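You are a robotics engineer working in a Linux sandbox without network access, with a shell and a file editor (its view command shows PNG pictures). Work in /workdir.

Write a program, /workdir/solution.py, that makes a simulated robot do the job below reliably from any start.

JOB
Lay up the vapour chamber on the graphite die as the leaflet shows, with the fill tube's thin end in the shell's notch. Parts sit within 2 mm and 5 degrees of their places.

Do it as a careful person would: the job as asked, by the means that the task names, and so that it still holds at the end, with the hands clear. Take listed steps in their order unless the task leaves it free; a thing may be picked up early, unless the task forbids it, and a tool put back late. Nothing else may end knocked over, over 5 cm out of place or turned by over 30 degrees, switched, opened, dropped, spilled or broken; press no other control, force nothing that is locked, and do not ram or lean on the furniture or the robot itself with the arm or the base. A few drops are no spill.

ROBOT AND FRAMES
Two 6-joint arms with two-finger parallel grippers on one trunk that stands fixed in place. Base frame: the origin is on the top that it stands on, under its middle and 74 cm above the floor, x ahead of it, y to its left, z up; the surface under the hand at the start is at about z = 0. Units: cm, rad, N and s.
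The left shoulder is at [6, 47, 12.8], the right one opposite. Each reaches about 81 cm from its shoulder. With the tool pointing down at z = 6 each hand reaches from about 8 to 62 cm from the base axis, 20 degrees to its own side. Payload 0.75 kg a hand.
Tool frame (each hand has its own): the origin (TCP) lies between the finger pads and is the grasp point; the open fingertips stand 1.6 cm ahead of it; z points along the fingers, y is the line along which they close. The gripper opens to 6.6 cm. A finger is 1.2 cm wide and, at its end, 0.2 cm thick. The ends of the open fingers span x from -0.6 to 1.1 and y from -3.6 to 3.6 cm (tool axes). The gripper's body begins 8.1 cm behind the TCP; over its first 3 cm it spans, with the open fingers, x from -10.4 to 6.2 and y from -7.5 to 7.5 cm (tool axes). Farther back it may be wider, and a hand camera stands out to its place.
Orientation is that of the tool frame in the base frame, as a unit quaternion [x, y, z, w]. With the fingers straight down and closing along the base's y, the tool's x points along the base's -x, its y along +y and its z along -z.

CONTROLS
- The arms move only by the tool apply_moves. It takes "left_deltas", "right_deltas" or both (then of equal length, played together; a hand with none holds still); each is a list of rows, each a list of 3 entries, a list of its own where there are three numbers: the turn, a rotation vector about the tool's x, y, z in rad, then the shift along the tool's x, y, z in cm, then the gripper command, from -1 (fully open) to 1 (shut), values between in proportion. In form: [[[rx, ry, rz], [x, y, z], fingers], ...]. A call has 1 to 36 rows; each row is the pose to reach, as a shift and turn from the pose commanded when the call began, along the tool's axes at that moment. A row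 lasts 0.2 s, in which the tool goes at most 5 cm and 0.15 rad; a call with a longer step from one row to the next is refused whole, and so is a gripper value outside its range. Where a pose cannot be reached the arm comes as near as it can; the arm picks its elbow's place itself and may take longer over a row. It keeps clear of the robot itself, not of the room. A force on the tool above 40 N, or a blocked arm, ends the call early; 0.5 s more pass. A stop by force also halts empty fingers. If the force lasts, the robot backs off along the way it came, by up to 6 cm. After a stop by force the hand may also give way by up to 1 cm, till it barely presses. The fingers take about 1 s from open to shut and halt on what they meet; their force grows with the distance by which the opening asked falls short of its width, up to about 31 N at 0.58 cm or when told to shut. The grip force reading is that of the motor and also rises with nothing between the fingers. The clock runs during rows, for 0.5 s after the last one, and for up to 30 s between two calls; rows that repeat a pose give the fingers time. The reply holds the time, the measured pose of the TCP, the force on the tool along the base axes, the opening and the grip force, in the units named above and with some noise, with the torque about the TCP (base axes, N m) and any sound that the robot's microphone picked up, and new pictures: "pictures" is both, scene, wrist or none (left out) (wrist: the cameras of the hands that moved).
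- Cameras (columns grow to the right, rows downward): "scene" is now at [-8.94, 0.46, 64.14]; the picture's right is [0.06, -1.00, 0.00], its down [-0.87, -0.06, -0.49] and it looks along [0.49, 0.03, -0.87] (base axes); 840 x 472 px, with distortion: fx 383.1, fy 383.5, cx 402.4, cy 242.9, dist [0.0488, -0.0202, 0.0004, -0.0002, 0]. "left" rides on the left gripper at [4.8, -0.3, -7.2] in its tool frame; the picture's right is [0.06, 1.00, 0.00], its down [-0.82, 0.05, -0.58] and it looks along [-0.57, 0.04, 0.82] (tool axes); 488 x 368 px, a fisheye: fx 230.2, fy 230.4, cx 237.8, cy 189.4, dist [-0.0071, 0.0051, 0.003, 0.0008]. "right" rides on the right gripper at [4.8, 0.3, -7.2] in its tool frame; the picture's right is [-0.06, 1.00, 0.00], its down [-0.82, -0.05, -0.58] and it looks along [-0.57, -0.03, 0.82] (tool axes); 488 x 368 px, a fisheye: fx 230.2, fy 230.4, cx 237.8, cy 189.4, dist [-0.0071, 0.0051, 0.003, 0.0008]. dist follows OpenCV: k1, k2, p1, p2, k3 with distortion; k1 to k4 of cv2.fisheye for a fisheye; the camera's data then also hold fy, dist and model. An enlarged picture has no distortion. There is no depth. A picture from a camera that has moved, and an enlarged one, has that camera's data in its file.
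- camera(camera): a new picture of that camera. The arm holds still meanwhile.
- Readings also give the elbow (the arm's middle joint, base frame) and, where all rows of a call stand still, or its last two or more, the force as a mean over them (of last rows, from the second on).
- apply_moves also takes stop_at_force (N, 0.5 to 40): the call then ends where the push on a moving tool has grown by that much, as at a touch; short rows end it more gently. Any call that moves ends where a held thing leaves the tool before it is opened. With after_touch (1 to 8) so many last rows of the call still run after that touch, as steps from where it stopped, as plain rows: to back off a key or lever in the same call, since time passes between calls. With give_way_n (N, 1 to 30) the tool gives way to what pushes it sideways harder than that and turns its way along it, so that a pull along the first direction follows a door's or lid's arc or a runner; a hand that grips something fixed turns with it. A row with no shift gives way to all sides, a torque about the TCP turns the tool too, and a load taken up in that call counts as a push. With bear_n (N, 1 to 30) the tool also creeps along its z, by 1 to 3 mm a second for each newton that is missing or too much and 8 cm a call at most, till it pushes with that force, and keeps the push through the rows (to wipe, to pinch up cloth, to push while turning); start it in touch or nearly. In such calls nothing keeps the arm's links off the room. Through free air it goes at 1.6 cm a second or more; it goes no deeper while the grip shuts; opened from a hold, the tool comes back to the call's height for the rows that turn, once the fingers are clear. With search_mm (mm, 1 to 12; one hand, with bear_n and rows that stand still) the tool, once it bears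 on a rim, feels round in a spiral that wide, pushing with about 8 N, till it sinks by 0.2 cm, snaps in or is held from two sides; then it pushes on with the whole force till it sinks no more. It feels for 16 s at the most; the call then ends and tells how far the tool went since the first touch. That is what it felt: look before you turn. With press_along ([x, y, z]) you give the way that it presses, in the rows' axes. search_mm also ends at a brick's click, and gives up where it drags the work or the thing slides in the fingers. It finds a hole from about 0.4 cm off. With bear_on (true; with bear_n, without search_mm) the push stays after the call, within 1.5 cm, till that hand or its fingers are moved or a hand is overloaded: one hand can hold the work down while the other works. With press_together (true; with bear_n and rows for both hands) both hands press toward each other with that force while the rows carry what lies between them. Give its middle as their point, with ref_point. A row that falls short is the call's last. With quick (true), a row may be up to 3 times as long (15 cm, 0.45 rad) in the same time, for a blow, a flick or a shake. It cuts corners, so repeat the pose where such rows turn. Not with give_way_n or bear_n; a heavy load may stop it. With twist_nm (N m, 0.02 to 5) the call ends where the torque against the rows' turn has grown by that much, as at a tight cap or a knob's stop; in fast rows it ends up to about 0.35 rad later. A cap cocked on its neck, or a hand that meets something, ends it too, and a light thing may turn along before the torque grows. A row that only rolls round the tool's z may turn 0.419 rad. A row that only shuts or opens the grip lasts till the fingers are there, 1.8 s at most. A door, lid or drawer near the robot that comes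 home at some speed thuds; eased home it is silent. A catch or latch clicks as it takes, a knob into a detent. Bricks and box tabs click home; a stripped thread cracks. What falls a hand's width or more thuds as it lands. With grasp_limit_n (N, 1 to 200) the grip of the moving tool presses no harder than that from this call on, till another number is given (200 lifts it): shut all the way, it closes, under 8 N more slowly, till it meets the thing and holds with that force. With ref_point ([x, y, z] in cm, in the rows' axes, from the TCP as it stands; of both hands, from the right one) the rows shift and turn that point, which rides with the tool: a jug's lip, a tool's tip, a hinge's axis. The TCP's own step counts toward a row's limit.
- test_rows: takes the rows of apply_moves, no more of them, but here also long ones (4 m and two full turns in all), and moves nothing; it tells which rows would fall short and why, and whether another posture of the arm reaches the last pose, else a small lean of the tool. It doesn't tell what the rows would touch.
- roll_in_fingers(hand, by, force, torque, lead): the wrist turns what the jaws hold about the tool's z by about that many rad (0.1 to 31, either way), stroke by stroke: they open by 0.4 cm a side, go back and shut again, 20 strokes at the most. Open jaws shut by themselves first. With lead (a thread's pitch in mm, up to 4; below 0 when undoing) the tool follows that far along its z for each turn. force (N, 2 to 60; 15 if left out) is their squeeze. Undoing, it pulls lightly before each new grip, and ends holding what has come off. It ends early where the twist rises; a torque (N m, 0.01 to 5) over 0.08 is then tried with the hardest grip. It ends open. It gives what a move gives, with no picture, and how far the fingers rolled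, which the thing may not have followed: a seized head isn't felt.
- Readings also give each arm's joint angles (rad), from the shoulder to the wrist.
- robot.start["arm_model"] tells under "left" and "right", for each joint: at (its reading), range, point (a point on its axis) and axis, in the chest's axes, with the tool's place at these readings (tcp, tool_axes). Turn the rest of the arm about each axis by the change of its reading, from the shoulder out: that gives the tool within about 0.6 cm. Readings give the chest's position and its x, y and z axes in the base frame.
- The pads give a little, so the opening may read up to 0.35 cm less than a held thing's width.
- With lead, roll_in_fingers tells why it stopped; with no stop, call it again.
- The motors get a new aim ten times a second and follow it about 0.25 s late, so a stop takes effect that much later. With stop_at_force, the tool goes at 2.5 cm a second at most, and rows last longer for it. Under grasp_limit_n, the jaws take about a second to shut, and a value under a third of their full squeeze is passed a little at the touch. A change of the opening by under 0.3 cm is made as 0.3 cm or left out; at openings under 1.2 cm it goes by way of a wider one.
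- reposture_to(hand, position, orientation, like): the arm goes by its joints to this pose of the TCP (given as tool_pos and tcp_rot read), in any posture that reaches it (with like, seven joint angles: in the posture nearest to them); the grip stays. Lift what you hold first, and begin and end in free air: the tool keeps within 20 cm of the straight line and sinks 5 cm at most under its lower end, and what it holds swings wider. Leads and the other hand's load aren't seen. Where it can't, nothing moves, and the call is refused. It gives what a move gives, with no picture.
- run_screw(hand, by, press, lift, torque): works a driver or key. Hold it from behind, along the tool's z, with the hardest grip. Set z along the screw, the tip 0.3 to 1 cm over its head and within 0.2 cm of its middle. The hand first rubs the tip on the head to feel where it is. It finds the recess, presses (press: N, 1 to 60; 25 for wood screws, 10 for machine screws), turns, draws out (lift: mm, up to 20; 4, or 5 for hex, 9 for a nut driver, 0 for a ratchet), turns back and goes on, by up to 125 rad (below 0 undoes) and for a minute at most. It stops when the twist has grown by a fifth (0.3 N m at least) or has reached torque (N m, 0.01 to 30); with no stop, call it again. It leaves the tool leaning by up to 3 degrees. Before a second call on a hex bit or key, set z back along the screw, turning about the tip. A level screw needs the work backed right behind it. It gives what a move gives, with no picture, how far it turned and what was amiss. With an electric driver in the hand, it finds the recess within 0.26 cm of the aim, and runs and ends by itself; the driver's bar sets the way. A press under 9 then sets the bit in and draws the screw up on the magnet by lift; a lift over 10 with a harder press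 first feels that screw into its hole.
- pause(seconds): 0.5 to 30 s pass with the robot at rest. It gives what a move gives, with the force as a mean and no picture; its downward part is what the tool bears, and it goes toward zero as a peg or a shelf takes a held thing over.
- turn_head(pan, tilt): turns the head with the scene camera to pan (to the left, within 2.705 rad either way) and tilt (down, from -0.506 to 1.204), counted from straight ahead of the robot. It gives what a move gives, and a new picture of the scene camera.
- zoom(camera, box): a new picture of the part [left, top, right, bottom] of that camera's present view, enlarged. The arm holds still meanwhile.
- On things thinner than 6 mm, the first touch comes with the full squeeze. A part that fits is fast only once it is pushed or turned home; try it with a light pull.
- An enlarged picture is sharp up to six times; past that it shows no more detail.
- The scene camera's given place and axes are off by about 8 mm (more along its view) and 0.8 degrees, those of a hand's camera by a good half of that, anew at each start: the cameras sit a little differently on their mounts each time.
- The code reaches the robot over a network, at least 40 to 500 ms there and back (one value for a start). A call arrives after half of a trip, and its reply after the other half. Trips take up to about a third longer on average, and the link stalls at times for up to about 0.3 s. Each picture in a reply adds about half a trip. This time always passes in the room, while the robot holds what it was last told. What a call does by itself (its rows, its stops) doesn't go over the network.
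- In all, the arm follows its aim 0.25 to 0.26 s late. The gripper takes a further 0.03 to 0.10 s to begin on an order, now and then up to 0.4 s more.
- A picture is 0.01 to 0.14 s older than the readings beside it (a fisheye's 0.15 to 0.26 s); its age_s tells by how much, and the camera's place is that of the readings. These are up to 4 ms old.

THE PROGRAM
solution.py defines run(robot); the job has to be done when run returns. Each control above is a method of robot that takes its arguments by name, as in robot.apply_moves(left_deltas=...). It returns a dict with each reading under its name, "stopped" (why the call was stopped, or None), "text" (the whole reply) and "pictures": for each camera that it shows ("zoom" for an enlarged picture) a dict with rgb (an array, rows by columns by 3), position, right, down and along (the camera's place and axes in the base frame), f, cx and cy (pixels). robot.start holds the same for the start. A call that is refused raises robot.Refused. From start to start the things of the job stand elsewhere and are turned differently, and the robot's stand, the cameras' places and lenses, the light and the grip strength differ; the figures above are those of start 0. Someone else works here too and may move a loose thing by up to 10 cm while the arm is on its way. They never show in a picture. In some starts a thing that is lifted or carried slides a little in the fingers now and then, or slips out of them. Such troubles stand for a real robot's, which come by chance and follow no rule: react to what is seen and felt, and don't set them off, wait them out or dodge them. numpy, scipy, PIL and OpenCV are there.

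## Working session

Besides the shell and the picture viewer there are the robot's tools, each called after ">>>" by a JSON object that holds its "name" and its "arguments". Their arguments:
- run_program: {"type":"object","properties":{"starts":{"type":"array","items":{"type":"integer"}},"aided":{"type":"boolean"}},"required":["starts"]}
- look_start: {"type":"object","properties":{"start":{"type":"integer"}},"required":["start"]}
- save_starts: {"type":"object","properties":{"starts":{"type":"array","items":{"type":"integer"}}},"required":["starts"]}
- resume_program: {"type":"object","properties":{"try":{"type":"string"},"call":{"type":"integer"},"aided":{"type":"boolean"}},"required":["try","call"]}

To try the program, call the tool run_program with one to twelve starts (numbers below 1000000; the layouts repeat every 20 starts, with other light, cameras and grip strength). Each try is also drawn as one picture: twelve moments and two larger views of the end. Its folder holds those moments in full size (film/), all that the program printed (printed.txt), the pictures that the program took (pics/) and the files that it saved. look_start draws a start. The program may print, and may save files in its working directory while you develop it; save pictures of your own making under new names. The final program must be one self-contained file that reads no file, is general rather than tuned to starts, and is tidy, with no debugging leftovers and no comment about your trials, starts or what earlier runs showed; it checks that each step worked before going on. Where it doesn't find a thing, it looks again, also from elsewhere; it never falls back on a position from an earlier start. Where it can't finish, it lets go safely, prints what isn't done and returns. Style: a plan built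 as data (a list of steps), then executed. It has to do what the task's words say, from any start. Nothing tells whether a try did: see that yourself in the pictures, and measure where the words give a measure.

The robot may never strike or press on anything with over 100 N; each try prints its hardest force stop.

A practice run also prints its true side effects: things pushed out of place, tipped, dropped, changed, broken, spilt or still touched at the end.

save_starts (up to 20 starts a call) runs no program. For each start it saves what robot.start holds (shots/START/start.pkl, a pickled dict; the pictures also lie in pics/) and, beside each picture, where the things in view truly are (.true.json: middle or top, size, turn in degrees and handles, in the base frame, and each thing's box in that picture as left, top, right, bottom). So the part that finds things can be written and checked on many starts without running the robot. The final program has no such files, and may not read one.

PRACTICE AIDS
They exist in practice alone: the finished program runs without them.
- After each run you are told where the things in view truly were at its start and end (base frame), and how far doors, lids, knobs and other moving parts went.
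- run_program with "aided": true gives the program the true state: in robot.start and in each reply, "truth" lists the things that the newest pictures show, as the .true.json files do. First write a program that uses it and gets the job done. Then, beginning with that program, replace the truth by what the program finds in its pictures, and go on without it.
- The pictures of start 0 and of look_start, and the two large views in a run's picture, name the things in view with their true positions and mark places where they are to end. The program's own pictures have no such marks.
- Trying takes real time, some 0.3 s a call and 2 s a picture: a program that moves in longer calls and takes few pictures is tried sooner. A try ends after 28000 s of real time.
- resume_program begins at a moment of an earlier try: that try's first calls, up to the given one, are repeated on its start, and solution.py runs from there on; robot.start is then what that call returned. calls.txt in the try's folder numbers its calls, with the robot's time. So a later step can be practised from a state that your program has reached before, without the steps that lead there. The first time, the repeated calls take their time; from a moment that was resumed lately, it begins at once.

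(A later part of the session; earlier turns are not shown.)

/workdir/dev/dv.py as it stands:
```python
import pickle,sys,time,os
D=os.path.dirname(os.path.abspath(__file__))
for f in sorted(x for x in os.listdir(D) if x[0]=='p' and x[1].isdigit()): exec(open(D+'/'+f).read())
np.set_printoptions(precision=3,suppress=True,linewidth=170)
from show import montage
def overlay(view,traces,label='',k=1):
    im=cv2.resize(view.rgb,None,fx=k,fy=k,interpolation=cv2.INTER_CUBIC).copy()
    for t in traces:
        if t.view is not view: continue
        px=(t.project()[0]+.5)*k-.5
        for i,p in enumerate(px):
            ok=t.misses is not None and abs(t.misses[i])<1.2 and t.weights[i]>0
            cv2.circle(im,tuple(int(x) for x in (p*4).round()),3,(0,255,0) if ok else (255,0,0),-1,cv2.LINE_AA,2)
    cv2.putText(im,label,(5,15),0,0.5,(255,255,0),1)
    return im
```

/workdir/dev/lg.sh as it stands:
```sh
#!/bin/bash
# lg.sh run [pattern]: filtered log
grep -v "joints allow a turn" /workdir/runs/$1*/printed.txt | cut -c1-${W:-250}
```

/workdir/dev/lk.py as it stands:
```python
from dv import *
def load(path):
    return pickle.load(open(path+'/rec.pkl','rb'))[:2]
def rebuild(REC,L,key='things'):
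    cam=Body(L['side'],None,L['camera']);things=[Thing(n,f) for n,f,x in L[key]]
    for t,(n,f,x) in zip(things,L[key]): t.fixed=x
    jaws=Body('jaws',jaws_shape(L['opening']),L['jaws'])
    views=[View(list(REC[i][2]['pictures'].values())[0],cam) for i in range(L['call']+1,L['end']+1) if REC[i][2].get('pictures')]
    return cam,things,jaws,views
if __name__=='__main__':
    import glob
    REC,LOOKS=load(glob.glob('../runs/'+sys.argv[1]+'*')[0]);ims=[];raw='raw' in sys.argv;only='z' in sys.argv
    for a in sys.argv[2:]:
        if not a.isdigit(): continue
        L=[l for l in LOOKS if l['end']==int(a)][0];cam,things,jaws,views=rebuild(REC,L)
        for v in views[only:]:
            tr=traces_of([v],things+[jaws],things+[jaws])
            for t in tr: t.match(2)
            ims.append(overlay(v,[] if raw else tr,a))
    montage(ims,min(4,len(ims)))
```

```bash
cd /workdir/dev; export OMP_NUM_THREADS=1 OPENBLAS_NUM_THREADS=1; W=200 ./lg.sh 016_start4 | awk '/^\[149 281\] TRUTH/,/^\[16[0-9].*RECOVER/' | head -40; python lk.py 016_start4 354 357
```

```text
[149 281] TRUTH wick [([34.9, 13.2, 0.1], -164.0, 0)]
[149 281] PICK wick left cost 1.84 tips [ 0.    0.   -0.07] [-0.2   0.   -0.98] at [35.03 13.73  0.44] tilt 0 STRAY
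[152 337]    fit wick [35.1  14.45  0.44] yaw -164 tilt 1 0.282
[152 337] look l [35.13 14.03 12.6 ] innov [1.  4.8 3.7] mm [ 0.7  1.  -0.2] deg  die:0.13 ribb:0.01 wick:0.58  6.9s
[152 337] PICK wick left cost 1.53 tips [ 0.    0.   -0.07] [-0.2   0.   -0.98] at [35.18 14.44  0.42] tilt 1 STRAY
[155 344]    fit wick [35.17 14.    0.23] yaw -165 tilt 1 0.283
[155 344] look l [35.17 13.91 11.86] innov [-0.4 -3.7 -1.4] mm [-0.4  0.1 -0.5] deg  die:0.23 ribb:0.21 wick:0.58  5.9s
[158 349] look l [35.36 13.91  3.99] innov [ 0.1 -2.4  3.4] mm [-0.  -0.3  0.5] deg  die:0.16 ribb:0.08 wick:0.58  2.1s
[159 352]    stroke [-0.3 -0.6  1.5] mm [-0.2 -0.3 -0.1] deg
[161 352] look l [35.35 13.83  1.43] innov [ 0.6  0.9 -2.5] mm [-0.1  0.2  0.2] deg  ribb:0.05 wick:0.64  2.5s
[162 354]    stroke [-1.6 -3.6  2.5] mm [-0.3 -0.1 -0.4] deg
[163 356]    stroke [-1.7 -2.4  2.6] mm [-0.3 -0.3 -0.2] deg
[164 358]    stroke [-1.6 -3.   2.6] mm [-0.2 -0.1 -0.3] deg
[165 360]    stroke [-1.4 -3.4  2.6] mm [-0.3 -0.  -0.3] deg
wick over the posts: the left hand does not come to rest where it should
[165 360] RECOVER {'keep_hold': True}
```

View /tmp/v.png

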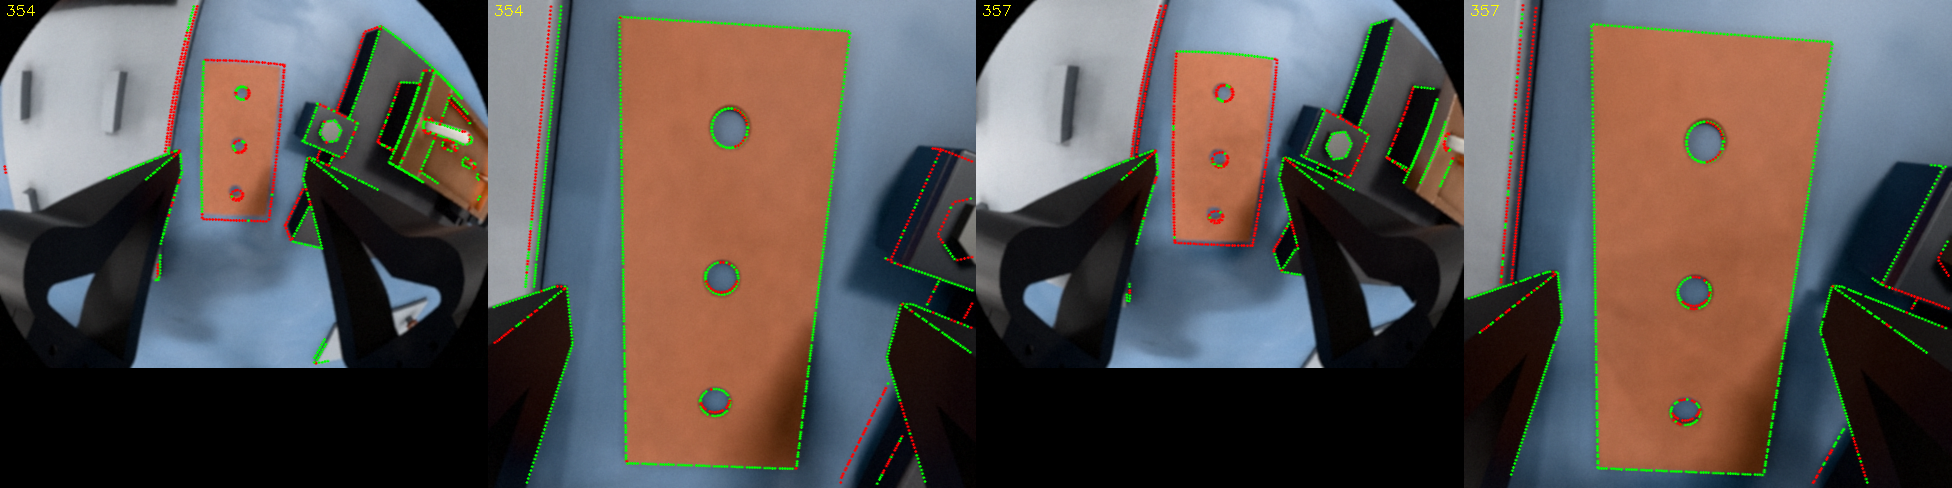

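```bash
cd /workdir/dev; export OMP_NUM_THREADS=1 OPENBLAS_NUM_THREADS=1; W=235 ./lg.sh 016_start10 | awk '/^\[233 349\] PICK/,/VERIFY ring False/' | head -50;  W=200 ./lg.sh 016_start10 | awk '/FORCED DROP tube/,/TRUTH tube/' | grep -E "cand|fit" | tail -14
```

```text
[233 349] PICK ring right cost 0.58 tips [ 0.    0.   -0.12] [ 0.  0. -1.] at [ 24.7  -15.2    0.41] tilt 1 STRAY
[236 355]    fit ring [ 24.66 -14.96   0.36] yaw -157 tilt 0 0.426
[236 355] look r [ 24.37 -14.91  12.1 ] innov [-2.3  1.5 -0.6] mm [0.1 0.1 1.2] deg  pegg:0.24 ring:0.72  5.1s
[239 360] look r [ 24.45 -15.08   3.74] innov [-0.8 -0.6 -1.2] mm [-0.3 -0.1 -0.5] deg  pegg:0.07 ring:0.69  2.9s
[240 362]    stroke [-0.  -0.7  1.5] mm [0.  0.  0.1] deg
[242 362] look r [ 24.69 -15.05   1.46] innov [-0.1 -0.2 -0.1] mm [ 0.1 -0.2 -0.1] deg  pegg:0.05 ring:0.69  2.2s
[243 365]    stroke [-0.2 -0.4  1.2] mm [ 0.  -0.2  0.1] deg
[245 367]    grip 0.0 -> 1.48 9.1 [ 0.8 -0.2  0.1] mm [-0.1 -0.1  0.1] deg
[245 367] PLACE ring on post 1 [30.58  2.9   3.8 ]
[246 369]    shift 9.19 [ 0.1  1.2 92.1] mm [-0.1  0.1 -0. ] deg F [0.6, -0.1, -5.3]
[249 375] look r [30.5   1.39  8.9 ] innov [-1.8  4.5 -4. ] mm [ 0.7  1.3 -0.8] deg  shel:0.41 wick:0.45 ring:0.54 hold [-0.02  0.01 -0.04] d [-0.5 -0.7 -0.5] mm [ 0.4  0.3 -0. ] deg MISS [ -0.9 -15.2  51.4] mm [ 1.1  1.  -0.6] deg 2.7
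[251 379]    stroke [ 1.1 -0.8 -0.7] mm [ 0.2 -0.   0.1] deg
[253 379] look r [30.57  2.92  5.55] innov [-1.4  0.8  1.1] mm [-0.1 -0.4  0.5] deg  shel:0.15 wick:0.36 ring:0.49 hold [-0.02  0.01 -0.04] d [-0.  -0.   0.1] mm [ 0.  -0.4 -0. ] deg MISS [-0.4  0.  17.8] mm [0.1 0.  0.6] deg 2.5s
[254 381]    stroke [-0.4  0.2 -0.1] mm [ 0.1  0.1 -0.1] deg
[256 381] look r [30.55  2.93  4.66] innov [-0.2 -0.   0.1] mm [ 0.  -0.2  0.1] deg  shel:0.41 wick:0.03 ring:0.54 hold [-0.02  0.01 -0.03] d [-0. -0.  0.] mm [-0.1 -0.   0. ] deg MISS [-0.5  0.2  8.9] mm [ 0.  -0.1 -0. ] deg 2.4s
[257 384]    shift -0.80 [ 0.7  1.5 -3.1] mm [ 0.2 -0.1 -0. ] deg F [1.1, 3.1, 8.2]
[259 384] look r [30.61  3.02  4.26] innov [-0.2 -0.6 -1. ] mm [-0.1 -0.1  0. ] deg  shel:0.48 wick:0.40 ring:0.55 hold [ 0.01  0.01 -0.05] d [ 0.3 -0.  -0.1] mm [-0.   1.3  0. ] deg MISS [0.3 1.1 5. ] mm [ 0.2 -1.6  0. ] deg 2.5s
[260 385]    shift -0.41 [ 0.2 -0.1 -0.4] mm [-0.2  0.   0. ] deg F [-10.1, -20.1, 3.9]
[262 385] look r [30.62  3.02  4.2 ] innov [-0.1  0.1 -0.1] mm [ 0.  -0.1  0. ] deg  shel:0.40 wick:0.49 ring:0.55 hold [ 0.    0.01 -0.1 ] d [-0.1  0.  -0.5] mm [-0.2 -1.6  0. ] deg MISS [0.4 1.1 5. ] mm [-0.2 -0.   0.1] deg 2.6s
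[262 385]   lower True
[262 385] LET GO [30.62  3.01  4.3 ]
[264 389]    grip 2.5 -> 2.38 0.0 [0.9 0.  3.2] mm [-0.1 -0.1 -0. ] deg
[265 390]    shift 3.31 [ 1.1  1.6 28.7] mm [ 0.  -0.1 -0. ] deg F [-1.3, -3.9, -5.2]
[267 392]    grip 6.6 -> 6.55 0.1 [0.8 1.1 0.4] mm [ 0.3 -0.2 -0. ] deg
[269 392] look r [30.98  3.28  7.41] innov [ 0.8 -0.2 -0.2] mm [ 0.1  0.1 -0.1] deg  shel:0.32 wick:0.61 ring:0.03  2.0s
[269 392] VERIFY ring False | -0.03 [-1.5  2.8  0. ] mm [-0. -0. -0.] deg | -0.01 [-0.9  2.9  1.3] mm [-1.   0.6  0. ] deg
[512 736]    cand h 6.8 [ 19.  37. -12.  13.] 0.60@[25.9 -4.7] 0.57@[28.4  5.6] 0.57@[23.2 -1.6] 0.57@[28.  -3.4]
[512 736]    fit tube [28.84 -4.3   1.99] yaw 7 tilt 11 -0.043
[512 736]    fit tube [28.89 -4.26  1.96] yaw -175 tilt 11 -0.034
[512 736]    fit tube [33.01  6.34  0.4 ] yaw 90 tilt 4 -0.004
[512 736]    fit tube [31.83  6.16  2.12] yaw -90 tilt 12 -0.012
[512 736]    fit tube [26.24 -1.83  2.23] yaw 87 tilt 23 -0.09
[512 736]    fit tube [25.78 -1.78  2.4 ] yaw -90 tilt 24 -0.105
[512 736]    cand h 2.2 [-12  68 -58  58] 0.49@[31.6  4.8] 0.47@[49.6  8.8] 0.44@[ 44.8 -14.6] 0.44@[31.6 -4. ]
[512 736]    fit tube [29.88  5.14  4.73] yaw 87 tilt 25 0.014
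[512 736]    fit tube [30.62  5.15  3.82] yaw -91 tilt 12 -0.057
[513 736]    fit tube [50.33  8.51  1.14] yaw 147 tilt 27 0.378
[513 736]    fit tube [50.86  8.89  0.74] yaw -34 tilt 13 0.325
[514 736]    fit tube [ 46.16 -15.02   1.25] yaw 76 tilt 20 0.146
[514 736]    fit tube [ 46.71 -15.14   0.88] yaw -100 tilt 16 0.173
```

```bash
cd /workdir/dev; export OMP_NUM_THREADS=1 OPENBLAS_NUM_THREADS=1; cat sv.py pic.py; python - <<'EOF'
import pickle,cv2,numpy as np
ims=[]
for run in ('016_start10','016_start8','016_start6'):
    REC,LOOKS,S=pickle.load(open(f'../runs/{run}/rec.pkl','rb'))
    want={'016_start10':514,'016_start8':469,'016_start6':269}[run]
    s=[x for x in S if x['end']==want][0]
    ims.append(np.hstack([REC[S[0]['call']+1][2]['pictures']['scene']['rgb'],REC[s['call']+1][2]['pictures']['scene']['rgb']]))
cv2.imwrite('/tmp/v.png',np.vstack(ims)[...,::-1])
EOF
```

```text
from dv import *
import glob
REC,LOOKS,SURV=pickle.load(open(glob.glob('../runs/'+sys.argv[1]+'*')[0]+'/rec.pkl','rb'))
S=SURV[int(sys.argv[2])];eye=Body('scene',None,S['eye']);things=[Thing(n,f) for n,f,x in S['things']]
ims=[]
for i in range(S['call']+1,S['end']+1):
    if REC[i][2].get('pictures'):
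        v=View(list(REC[i][2]['pictures'].values())[0],eye);tr=traces_of([v],things,things)
        for t in tr:t.match(2)
        ims.append(overlay(v,[] if 'raw' in sys.argv else tr,str(i)))
montage(ims,min(3,len(ims)))
from dv import *
import glob
REC=pickle.load(open(glob.glob('../runs/'+sys.argv[1]+'*')[0]+'/rec.pkl','rb'))[0];ims=[]
for a in sys.argv[2:]:
    i=int(a)
    while not REC[i][2].get('pictures'): i+=1
    im=list(REC[i][2]['pictures'].values())[0]['rgb'].copy();cv2.putText(im,str(i),(5,15),0,0.5,(255,255,0),1);ims.append(im)
montage(ims,min(3,len(ims)))
```

View /tmp/v.png

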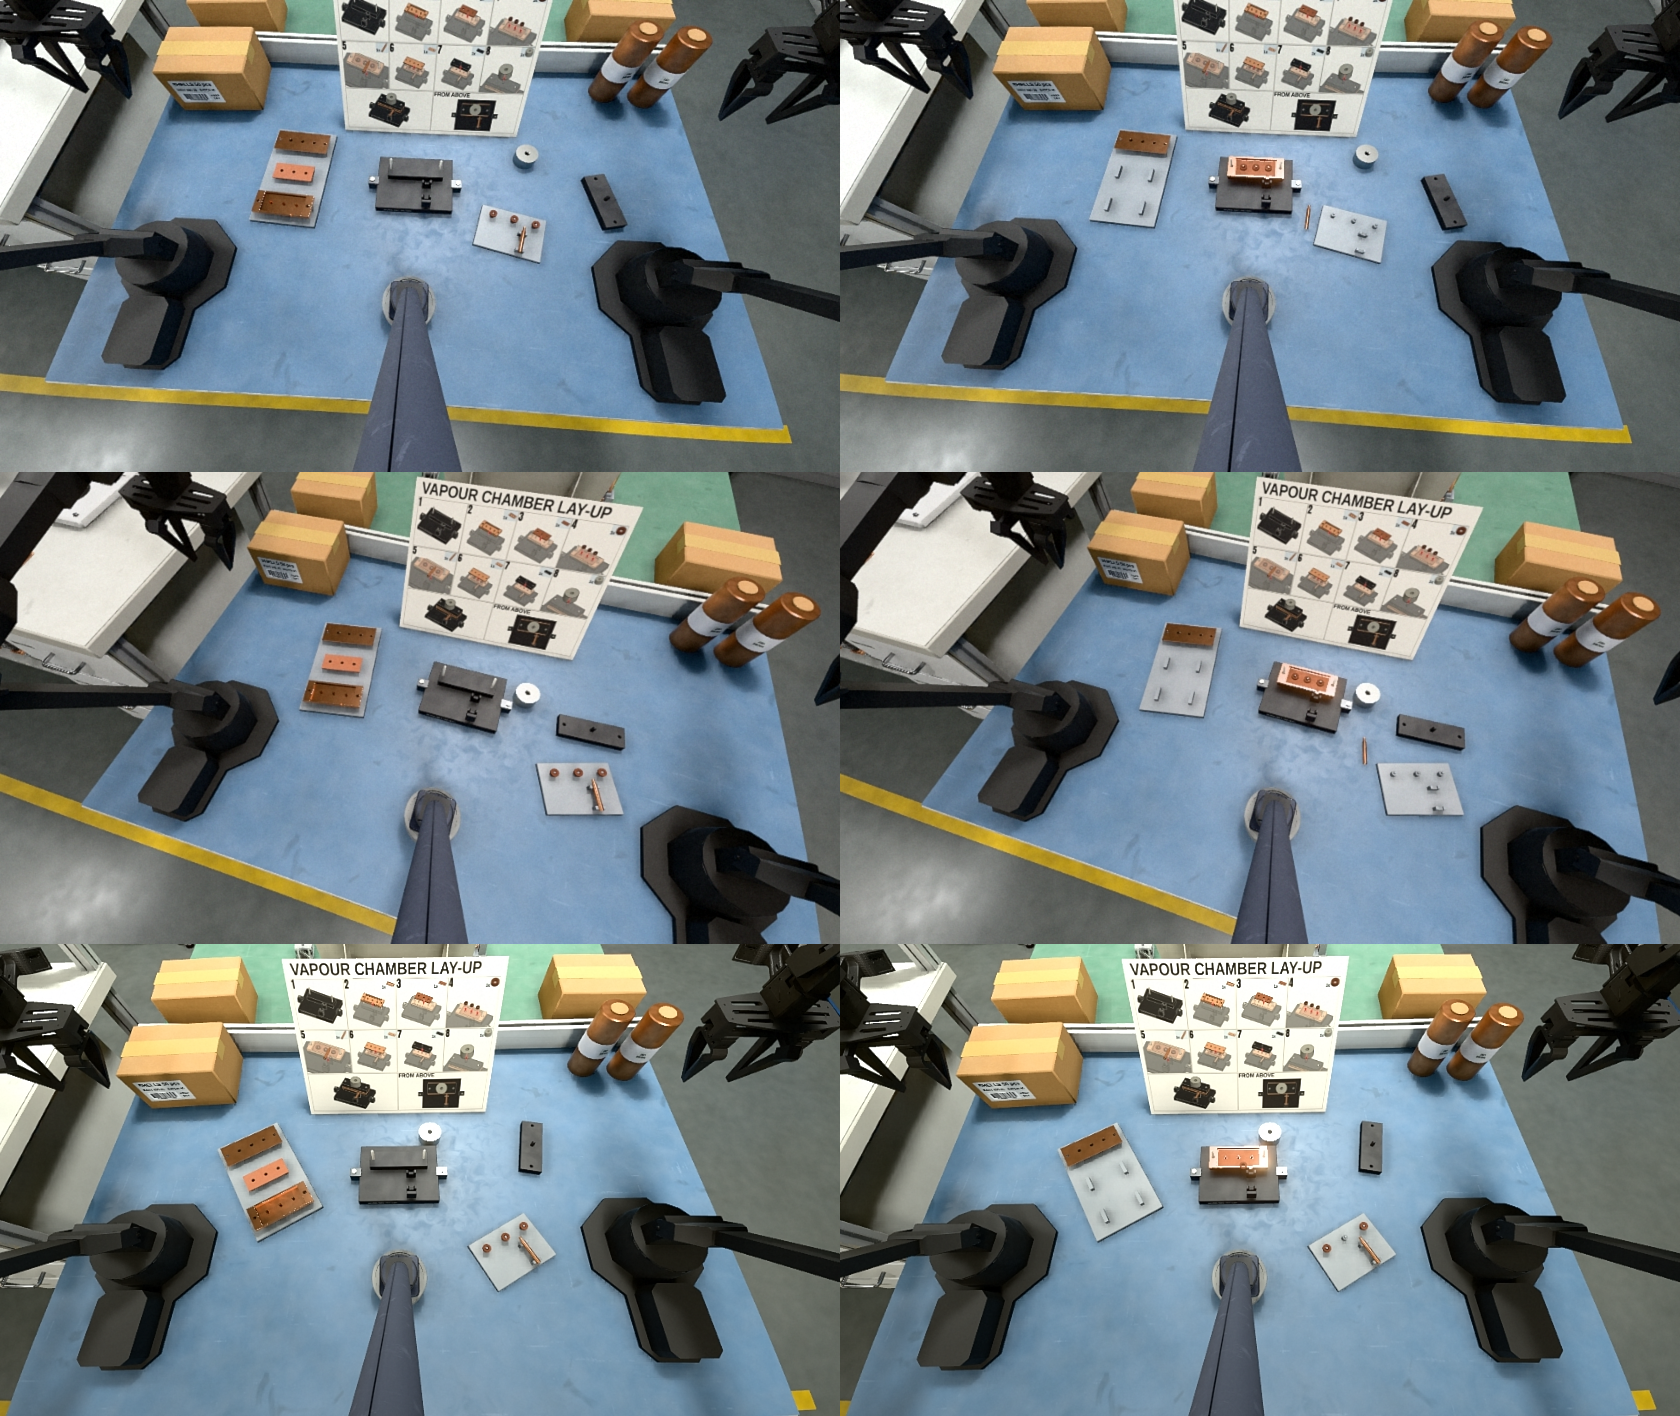

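```bash
cd /workdir/dev; export OMP_NUM_THREADS=1 OPENBLAS_NUM_THREADS=1; W=120 ./lg.sh 016_start10 | grep -E "^\[(23[0-9]|24[0-3]|36[0-9]) .*look"; python lk.py 016_start10 242 368 z raw; python - <<'EOF'
import cv2
im=cv2.imread('/tmp/v.png');print(im.shape)
EOF
```

```text
[233 349] look r [ 24.63 -15.12  12.19] innov [ 0.6 -0.6  1.4] mm [-0.5  0.5 -0.7] deg  pegg:0.15 ring:0.01 ring:0.69  5
[236 355] look r [ 24.37 -14.91  12.1 ] innov [-2.3  1.5 -0.6] mm [0.1 0.1 1.2] deg  pegg:0.24 ring:0.72  5.1s
[239 360] look r [ 24.45 -15.08   3.74] innov [-0.8 -0.6 -1.2] mm [-0.3 -0.1 -0.5] deg  pegg:0.07 ring:0.69  2.9s
[242 362] look r [ 24.69 -15.05   1.46] innov [-0.1 -0.2 -0.1] mm [ 0.1 -0.2 -0.1] deg  pegg:0.05 ring:0.69  2.2s
[362 547] look r [ 25.02 -14.14  11.89] innov [ 0.3  1.6 -1.2] mm [ 0.1 -0.3  0.7] deg  pegg:0.20 ring:0.72  4.0s
[365 551] look r [ 25.19 -14.19   4.  ] innov [-0.6 -1.2  2.9] mm [ 0.4 -0.4 -0.1] deg  pegg:0.16 ring:0.72  1.5s
[368 553] look r [ 25.03 -14.26   1.27] innov [ 0.1 -1.8 -1.8] mm [-0.3 -0.1 -0.2] deg  ring:0.70  1.8s
(488, 976, 3)
```

View /tmp/v.png

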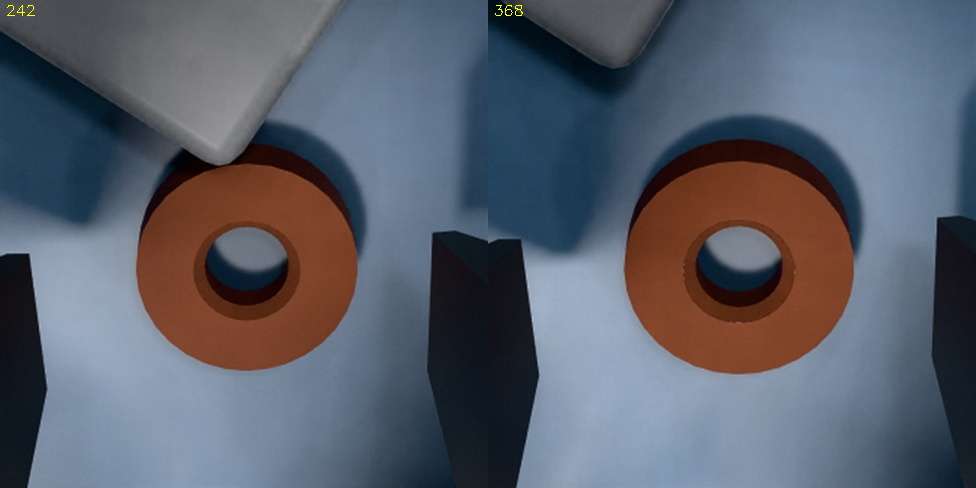

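```bash
cd /workdir/dev; export OMP_NUM_THREADS=1 OPENBLAS_NUM_THREADS=1; W=150 ./lg.sh 016_start8 | awk '/FORCED DROP shell/,/PICK shell/' | grep -E "cand|fit|SCAN" | awk '!s[substr($0,index($0,"]")+1,40)]++' | sed -n '1,3p;22,48p'; W=150 ./lg.sh 016_start6 | awk '/FORCED DROP ring/,/TRUTH ring/' | grep -E "cand|fit" ; python pic.py 016_start8 36 38
```

```text
[47 68]    cand h 1.8 [ 20.  37. -12.  13.] 0.62@[32.3  0.3] 0.46@[28.4 -5.6] 0.46@[24.9  2.9] 0.44@[27.4  2.7]
[47 68]    fit shell [32.52  0.21  1.56] yaw 90 tilt 2 -0.065
[47 68]    fit shell [32.49  0.2   1.61] yaw -90 tilt 1 -0.088
[49 68]    cand h 1.8 [-12  68 -58  58] 0.97@[36.4 30.4] 0.60@[ 27.2 -26. ] 0.48@[32.   0.4] 0.46@[28.  27.6]
[49 68]    fit shell [33.44  0.16  0.19] yaw 90 tilt 1 -0.001
[49 68]    fit shell [32.5  0.2  1.6] yaw -90 tilt 1 -0.079
[50 68]    fit shell [50.78 -9.55  1.22] yaw -4 tilt 8 -0.043
[50 68]    fit shell [52.08 -9.65  0.55] yaw 176 tilt 5 -0.041
[50 68]    fit shell [33.6  27.4   0.83] yaw -1 tilt 4 -0.074
[50 68]    fit shell [33.51 27.35  0.96] yaw 180 tilt 4 -0.11
[56 68]    fit shell [33.47  0.15  0.14] yaw 90 tilt 1 -0.002
[56 68]    fit shell [32.46  0.22  1.66] yaw -90 tilt 2 -0.085
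[56 68]    fit shell [22.85  2.83  3.68] yaw 98 tilt 16 -0.176
[56 68]    fit shell [23.31  2.69  2.7 ] yaw -85 tilt 10 -0.174
[56 68]    fit shell [27.6  -5.52  2.94] yaw 2 tilt 5 -0.223
[56 68]    fit shell [27.57 -5.59  2.98] yaw -179 tilt 5 -0.209
[57 68]    fit shell [27.64 -5.6   2.87] yaw 1 tilt 5 -0.193
[57 68]    fit shell [27.65 -5.61  2.86] yaw -179 tilt 5 -0.189
[57 68]    fit shell [32.46  0.2   1.66] yaw 90 tilt 2 -0.095
[57 68]    fit shell [32.46  0.22  1.65] yaw -90 tilt 2 -0.085
[57 68]    fit shell [26.92  6.    3.93] yaw -0 tilt 3 -0.205
[57 68]    fit shell [26.78  5.97  4.17] yaw -180 tilt 2 -0.214
[58 68]    fit shell [33.55 -1.15  0.04] yaw 90 tilt 1 -0.001
[58 68]    fit shell [33.57 -1.15  0.02] yaw -90 tilt 1 -0.002
[58 68]    fit shell [33.6   1.85 -0.06] yaw 90 tilt 1 -0.001
[58 68]    fit shell [33.56  1.82  0.01] yaw -90 tilt 1 -0.002
[58 68]    fit shell [26.88  3.38  3.31] yaw 87 tilt 23 -0.221
[58 68]    fit shell [27.33  3.33  1.71] yaw -91 tilt 2 -0.172
[58 68]    fit shell [32.46  0.22  1.66] yaw 90 tilt 2 -0.094
[58 68]    fit shell [33.43  0.16  0.21] yaw -90 tilt 1 -0.003
[264 487]    cand h 1.8 [ -2.  13. -30. -13.] 1.13@[  5.6 -16.1] 1.11@[ 10.  -23.9] 0.46@[  3.1 -25.2] 0.34@[  6.3 -23.4]
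[264 487]    fit ring [  2.97 -24.81   1.62] yaw -0 tilt 0 -0.05
[264 487]    fit ring [  5.91 -22.58   2.81] yaw -0 tilt 11 -0.086
[265 487]    cand h 1.8 [ 14.  31. -12.  13.] 0.47@[22.2 -4.3] 0.47@[21.1 -1.7] 0.46@[22.7  6.5] 0.39@[28.1  5. ]
[265 487]    fit ring [22.2  -4.38  1.7 ] yaw -0 tilt 0 -0.136
[265 487]    fit ring [22.13 -1.5   1.99] yaw 0 tilt 1 -0.005
[265 487]    fit ring [24.04  6.6   1.59] yaw 0 tilt 4 0.025
[266 487]    cand h 4.2 [ 14.  31. -12.  13.] 0.50@[21. -4.] 0.49@[21.5  6.2] 0.49@[19.9 -1.7] 0.39@[26.6  4.8]
[266 487]    fit ring [22.2  -4.38  1.82] yaw 0 tilt 11 -0.137
[266 487]    fit ring [23.16  6.44  3.36] yaw 0 tilt 9 0.02
[266 487]    fit ring [22.44 -1.53  2.16] yaw -0 tilt 16 -0.072
[267 487]    cand h 6.8 [ 14.  31. -12.  13.] 0.54@[19.6 -3.8] 0.50@[20.1  5.9] 0.46@[18.6 -1.6] 0.39@[25.   4.5]
[267 487]    fit ring [19.69 -3.97  6.89] yaw -0 tilt 0 -0.138
[267 487]    fit ring [23.28  6.42  3.33] yaw 0 tilt 15 0.031
[267 487]    fit ring [22.44 -1.52  2.16] yaw -0 tilt 17 -0.064
[267 487]    cand h 1.8 [-12  68 -58  58] 0.83@[  5.6 -16. ] 0.79@[ 10.  -23.8] 0.50@[22.8  5.8] 0.49@[41.6 57.4]
[267 487]    fit ring [23.27  6.43  3.35] yaw 0 tilt 16 0.026
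[268 487]    fit ring [44.17 58.3   0.5 ] yaw -1 tilt 34 0.073
[269 487]    fit ring [60.01 -5.    0.24] yaw 8 tilt 40 0.221
```

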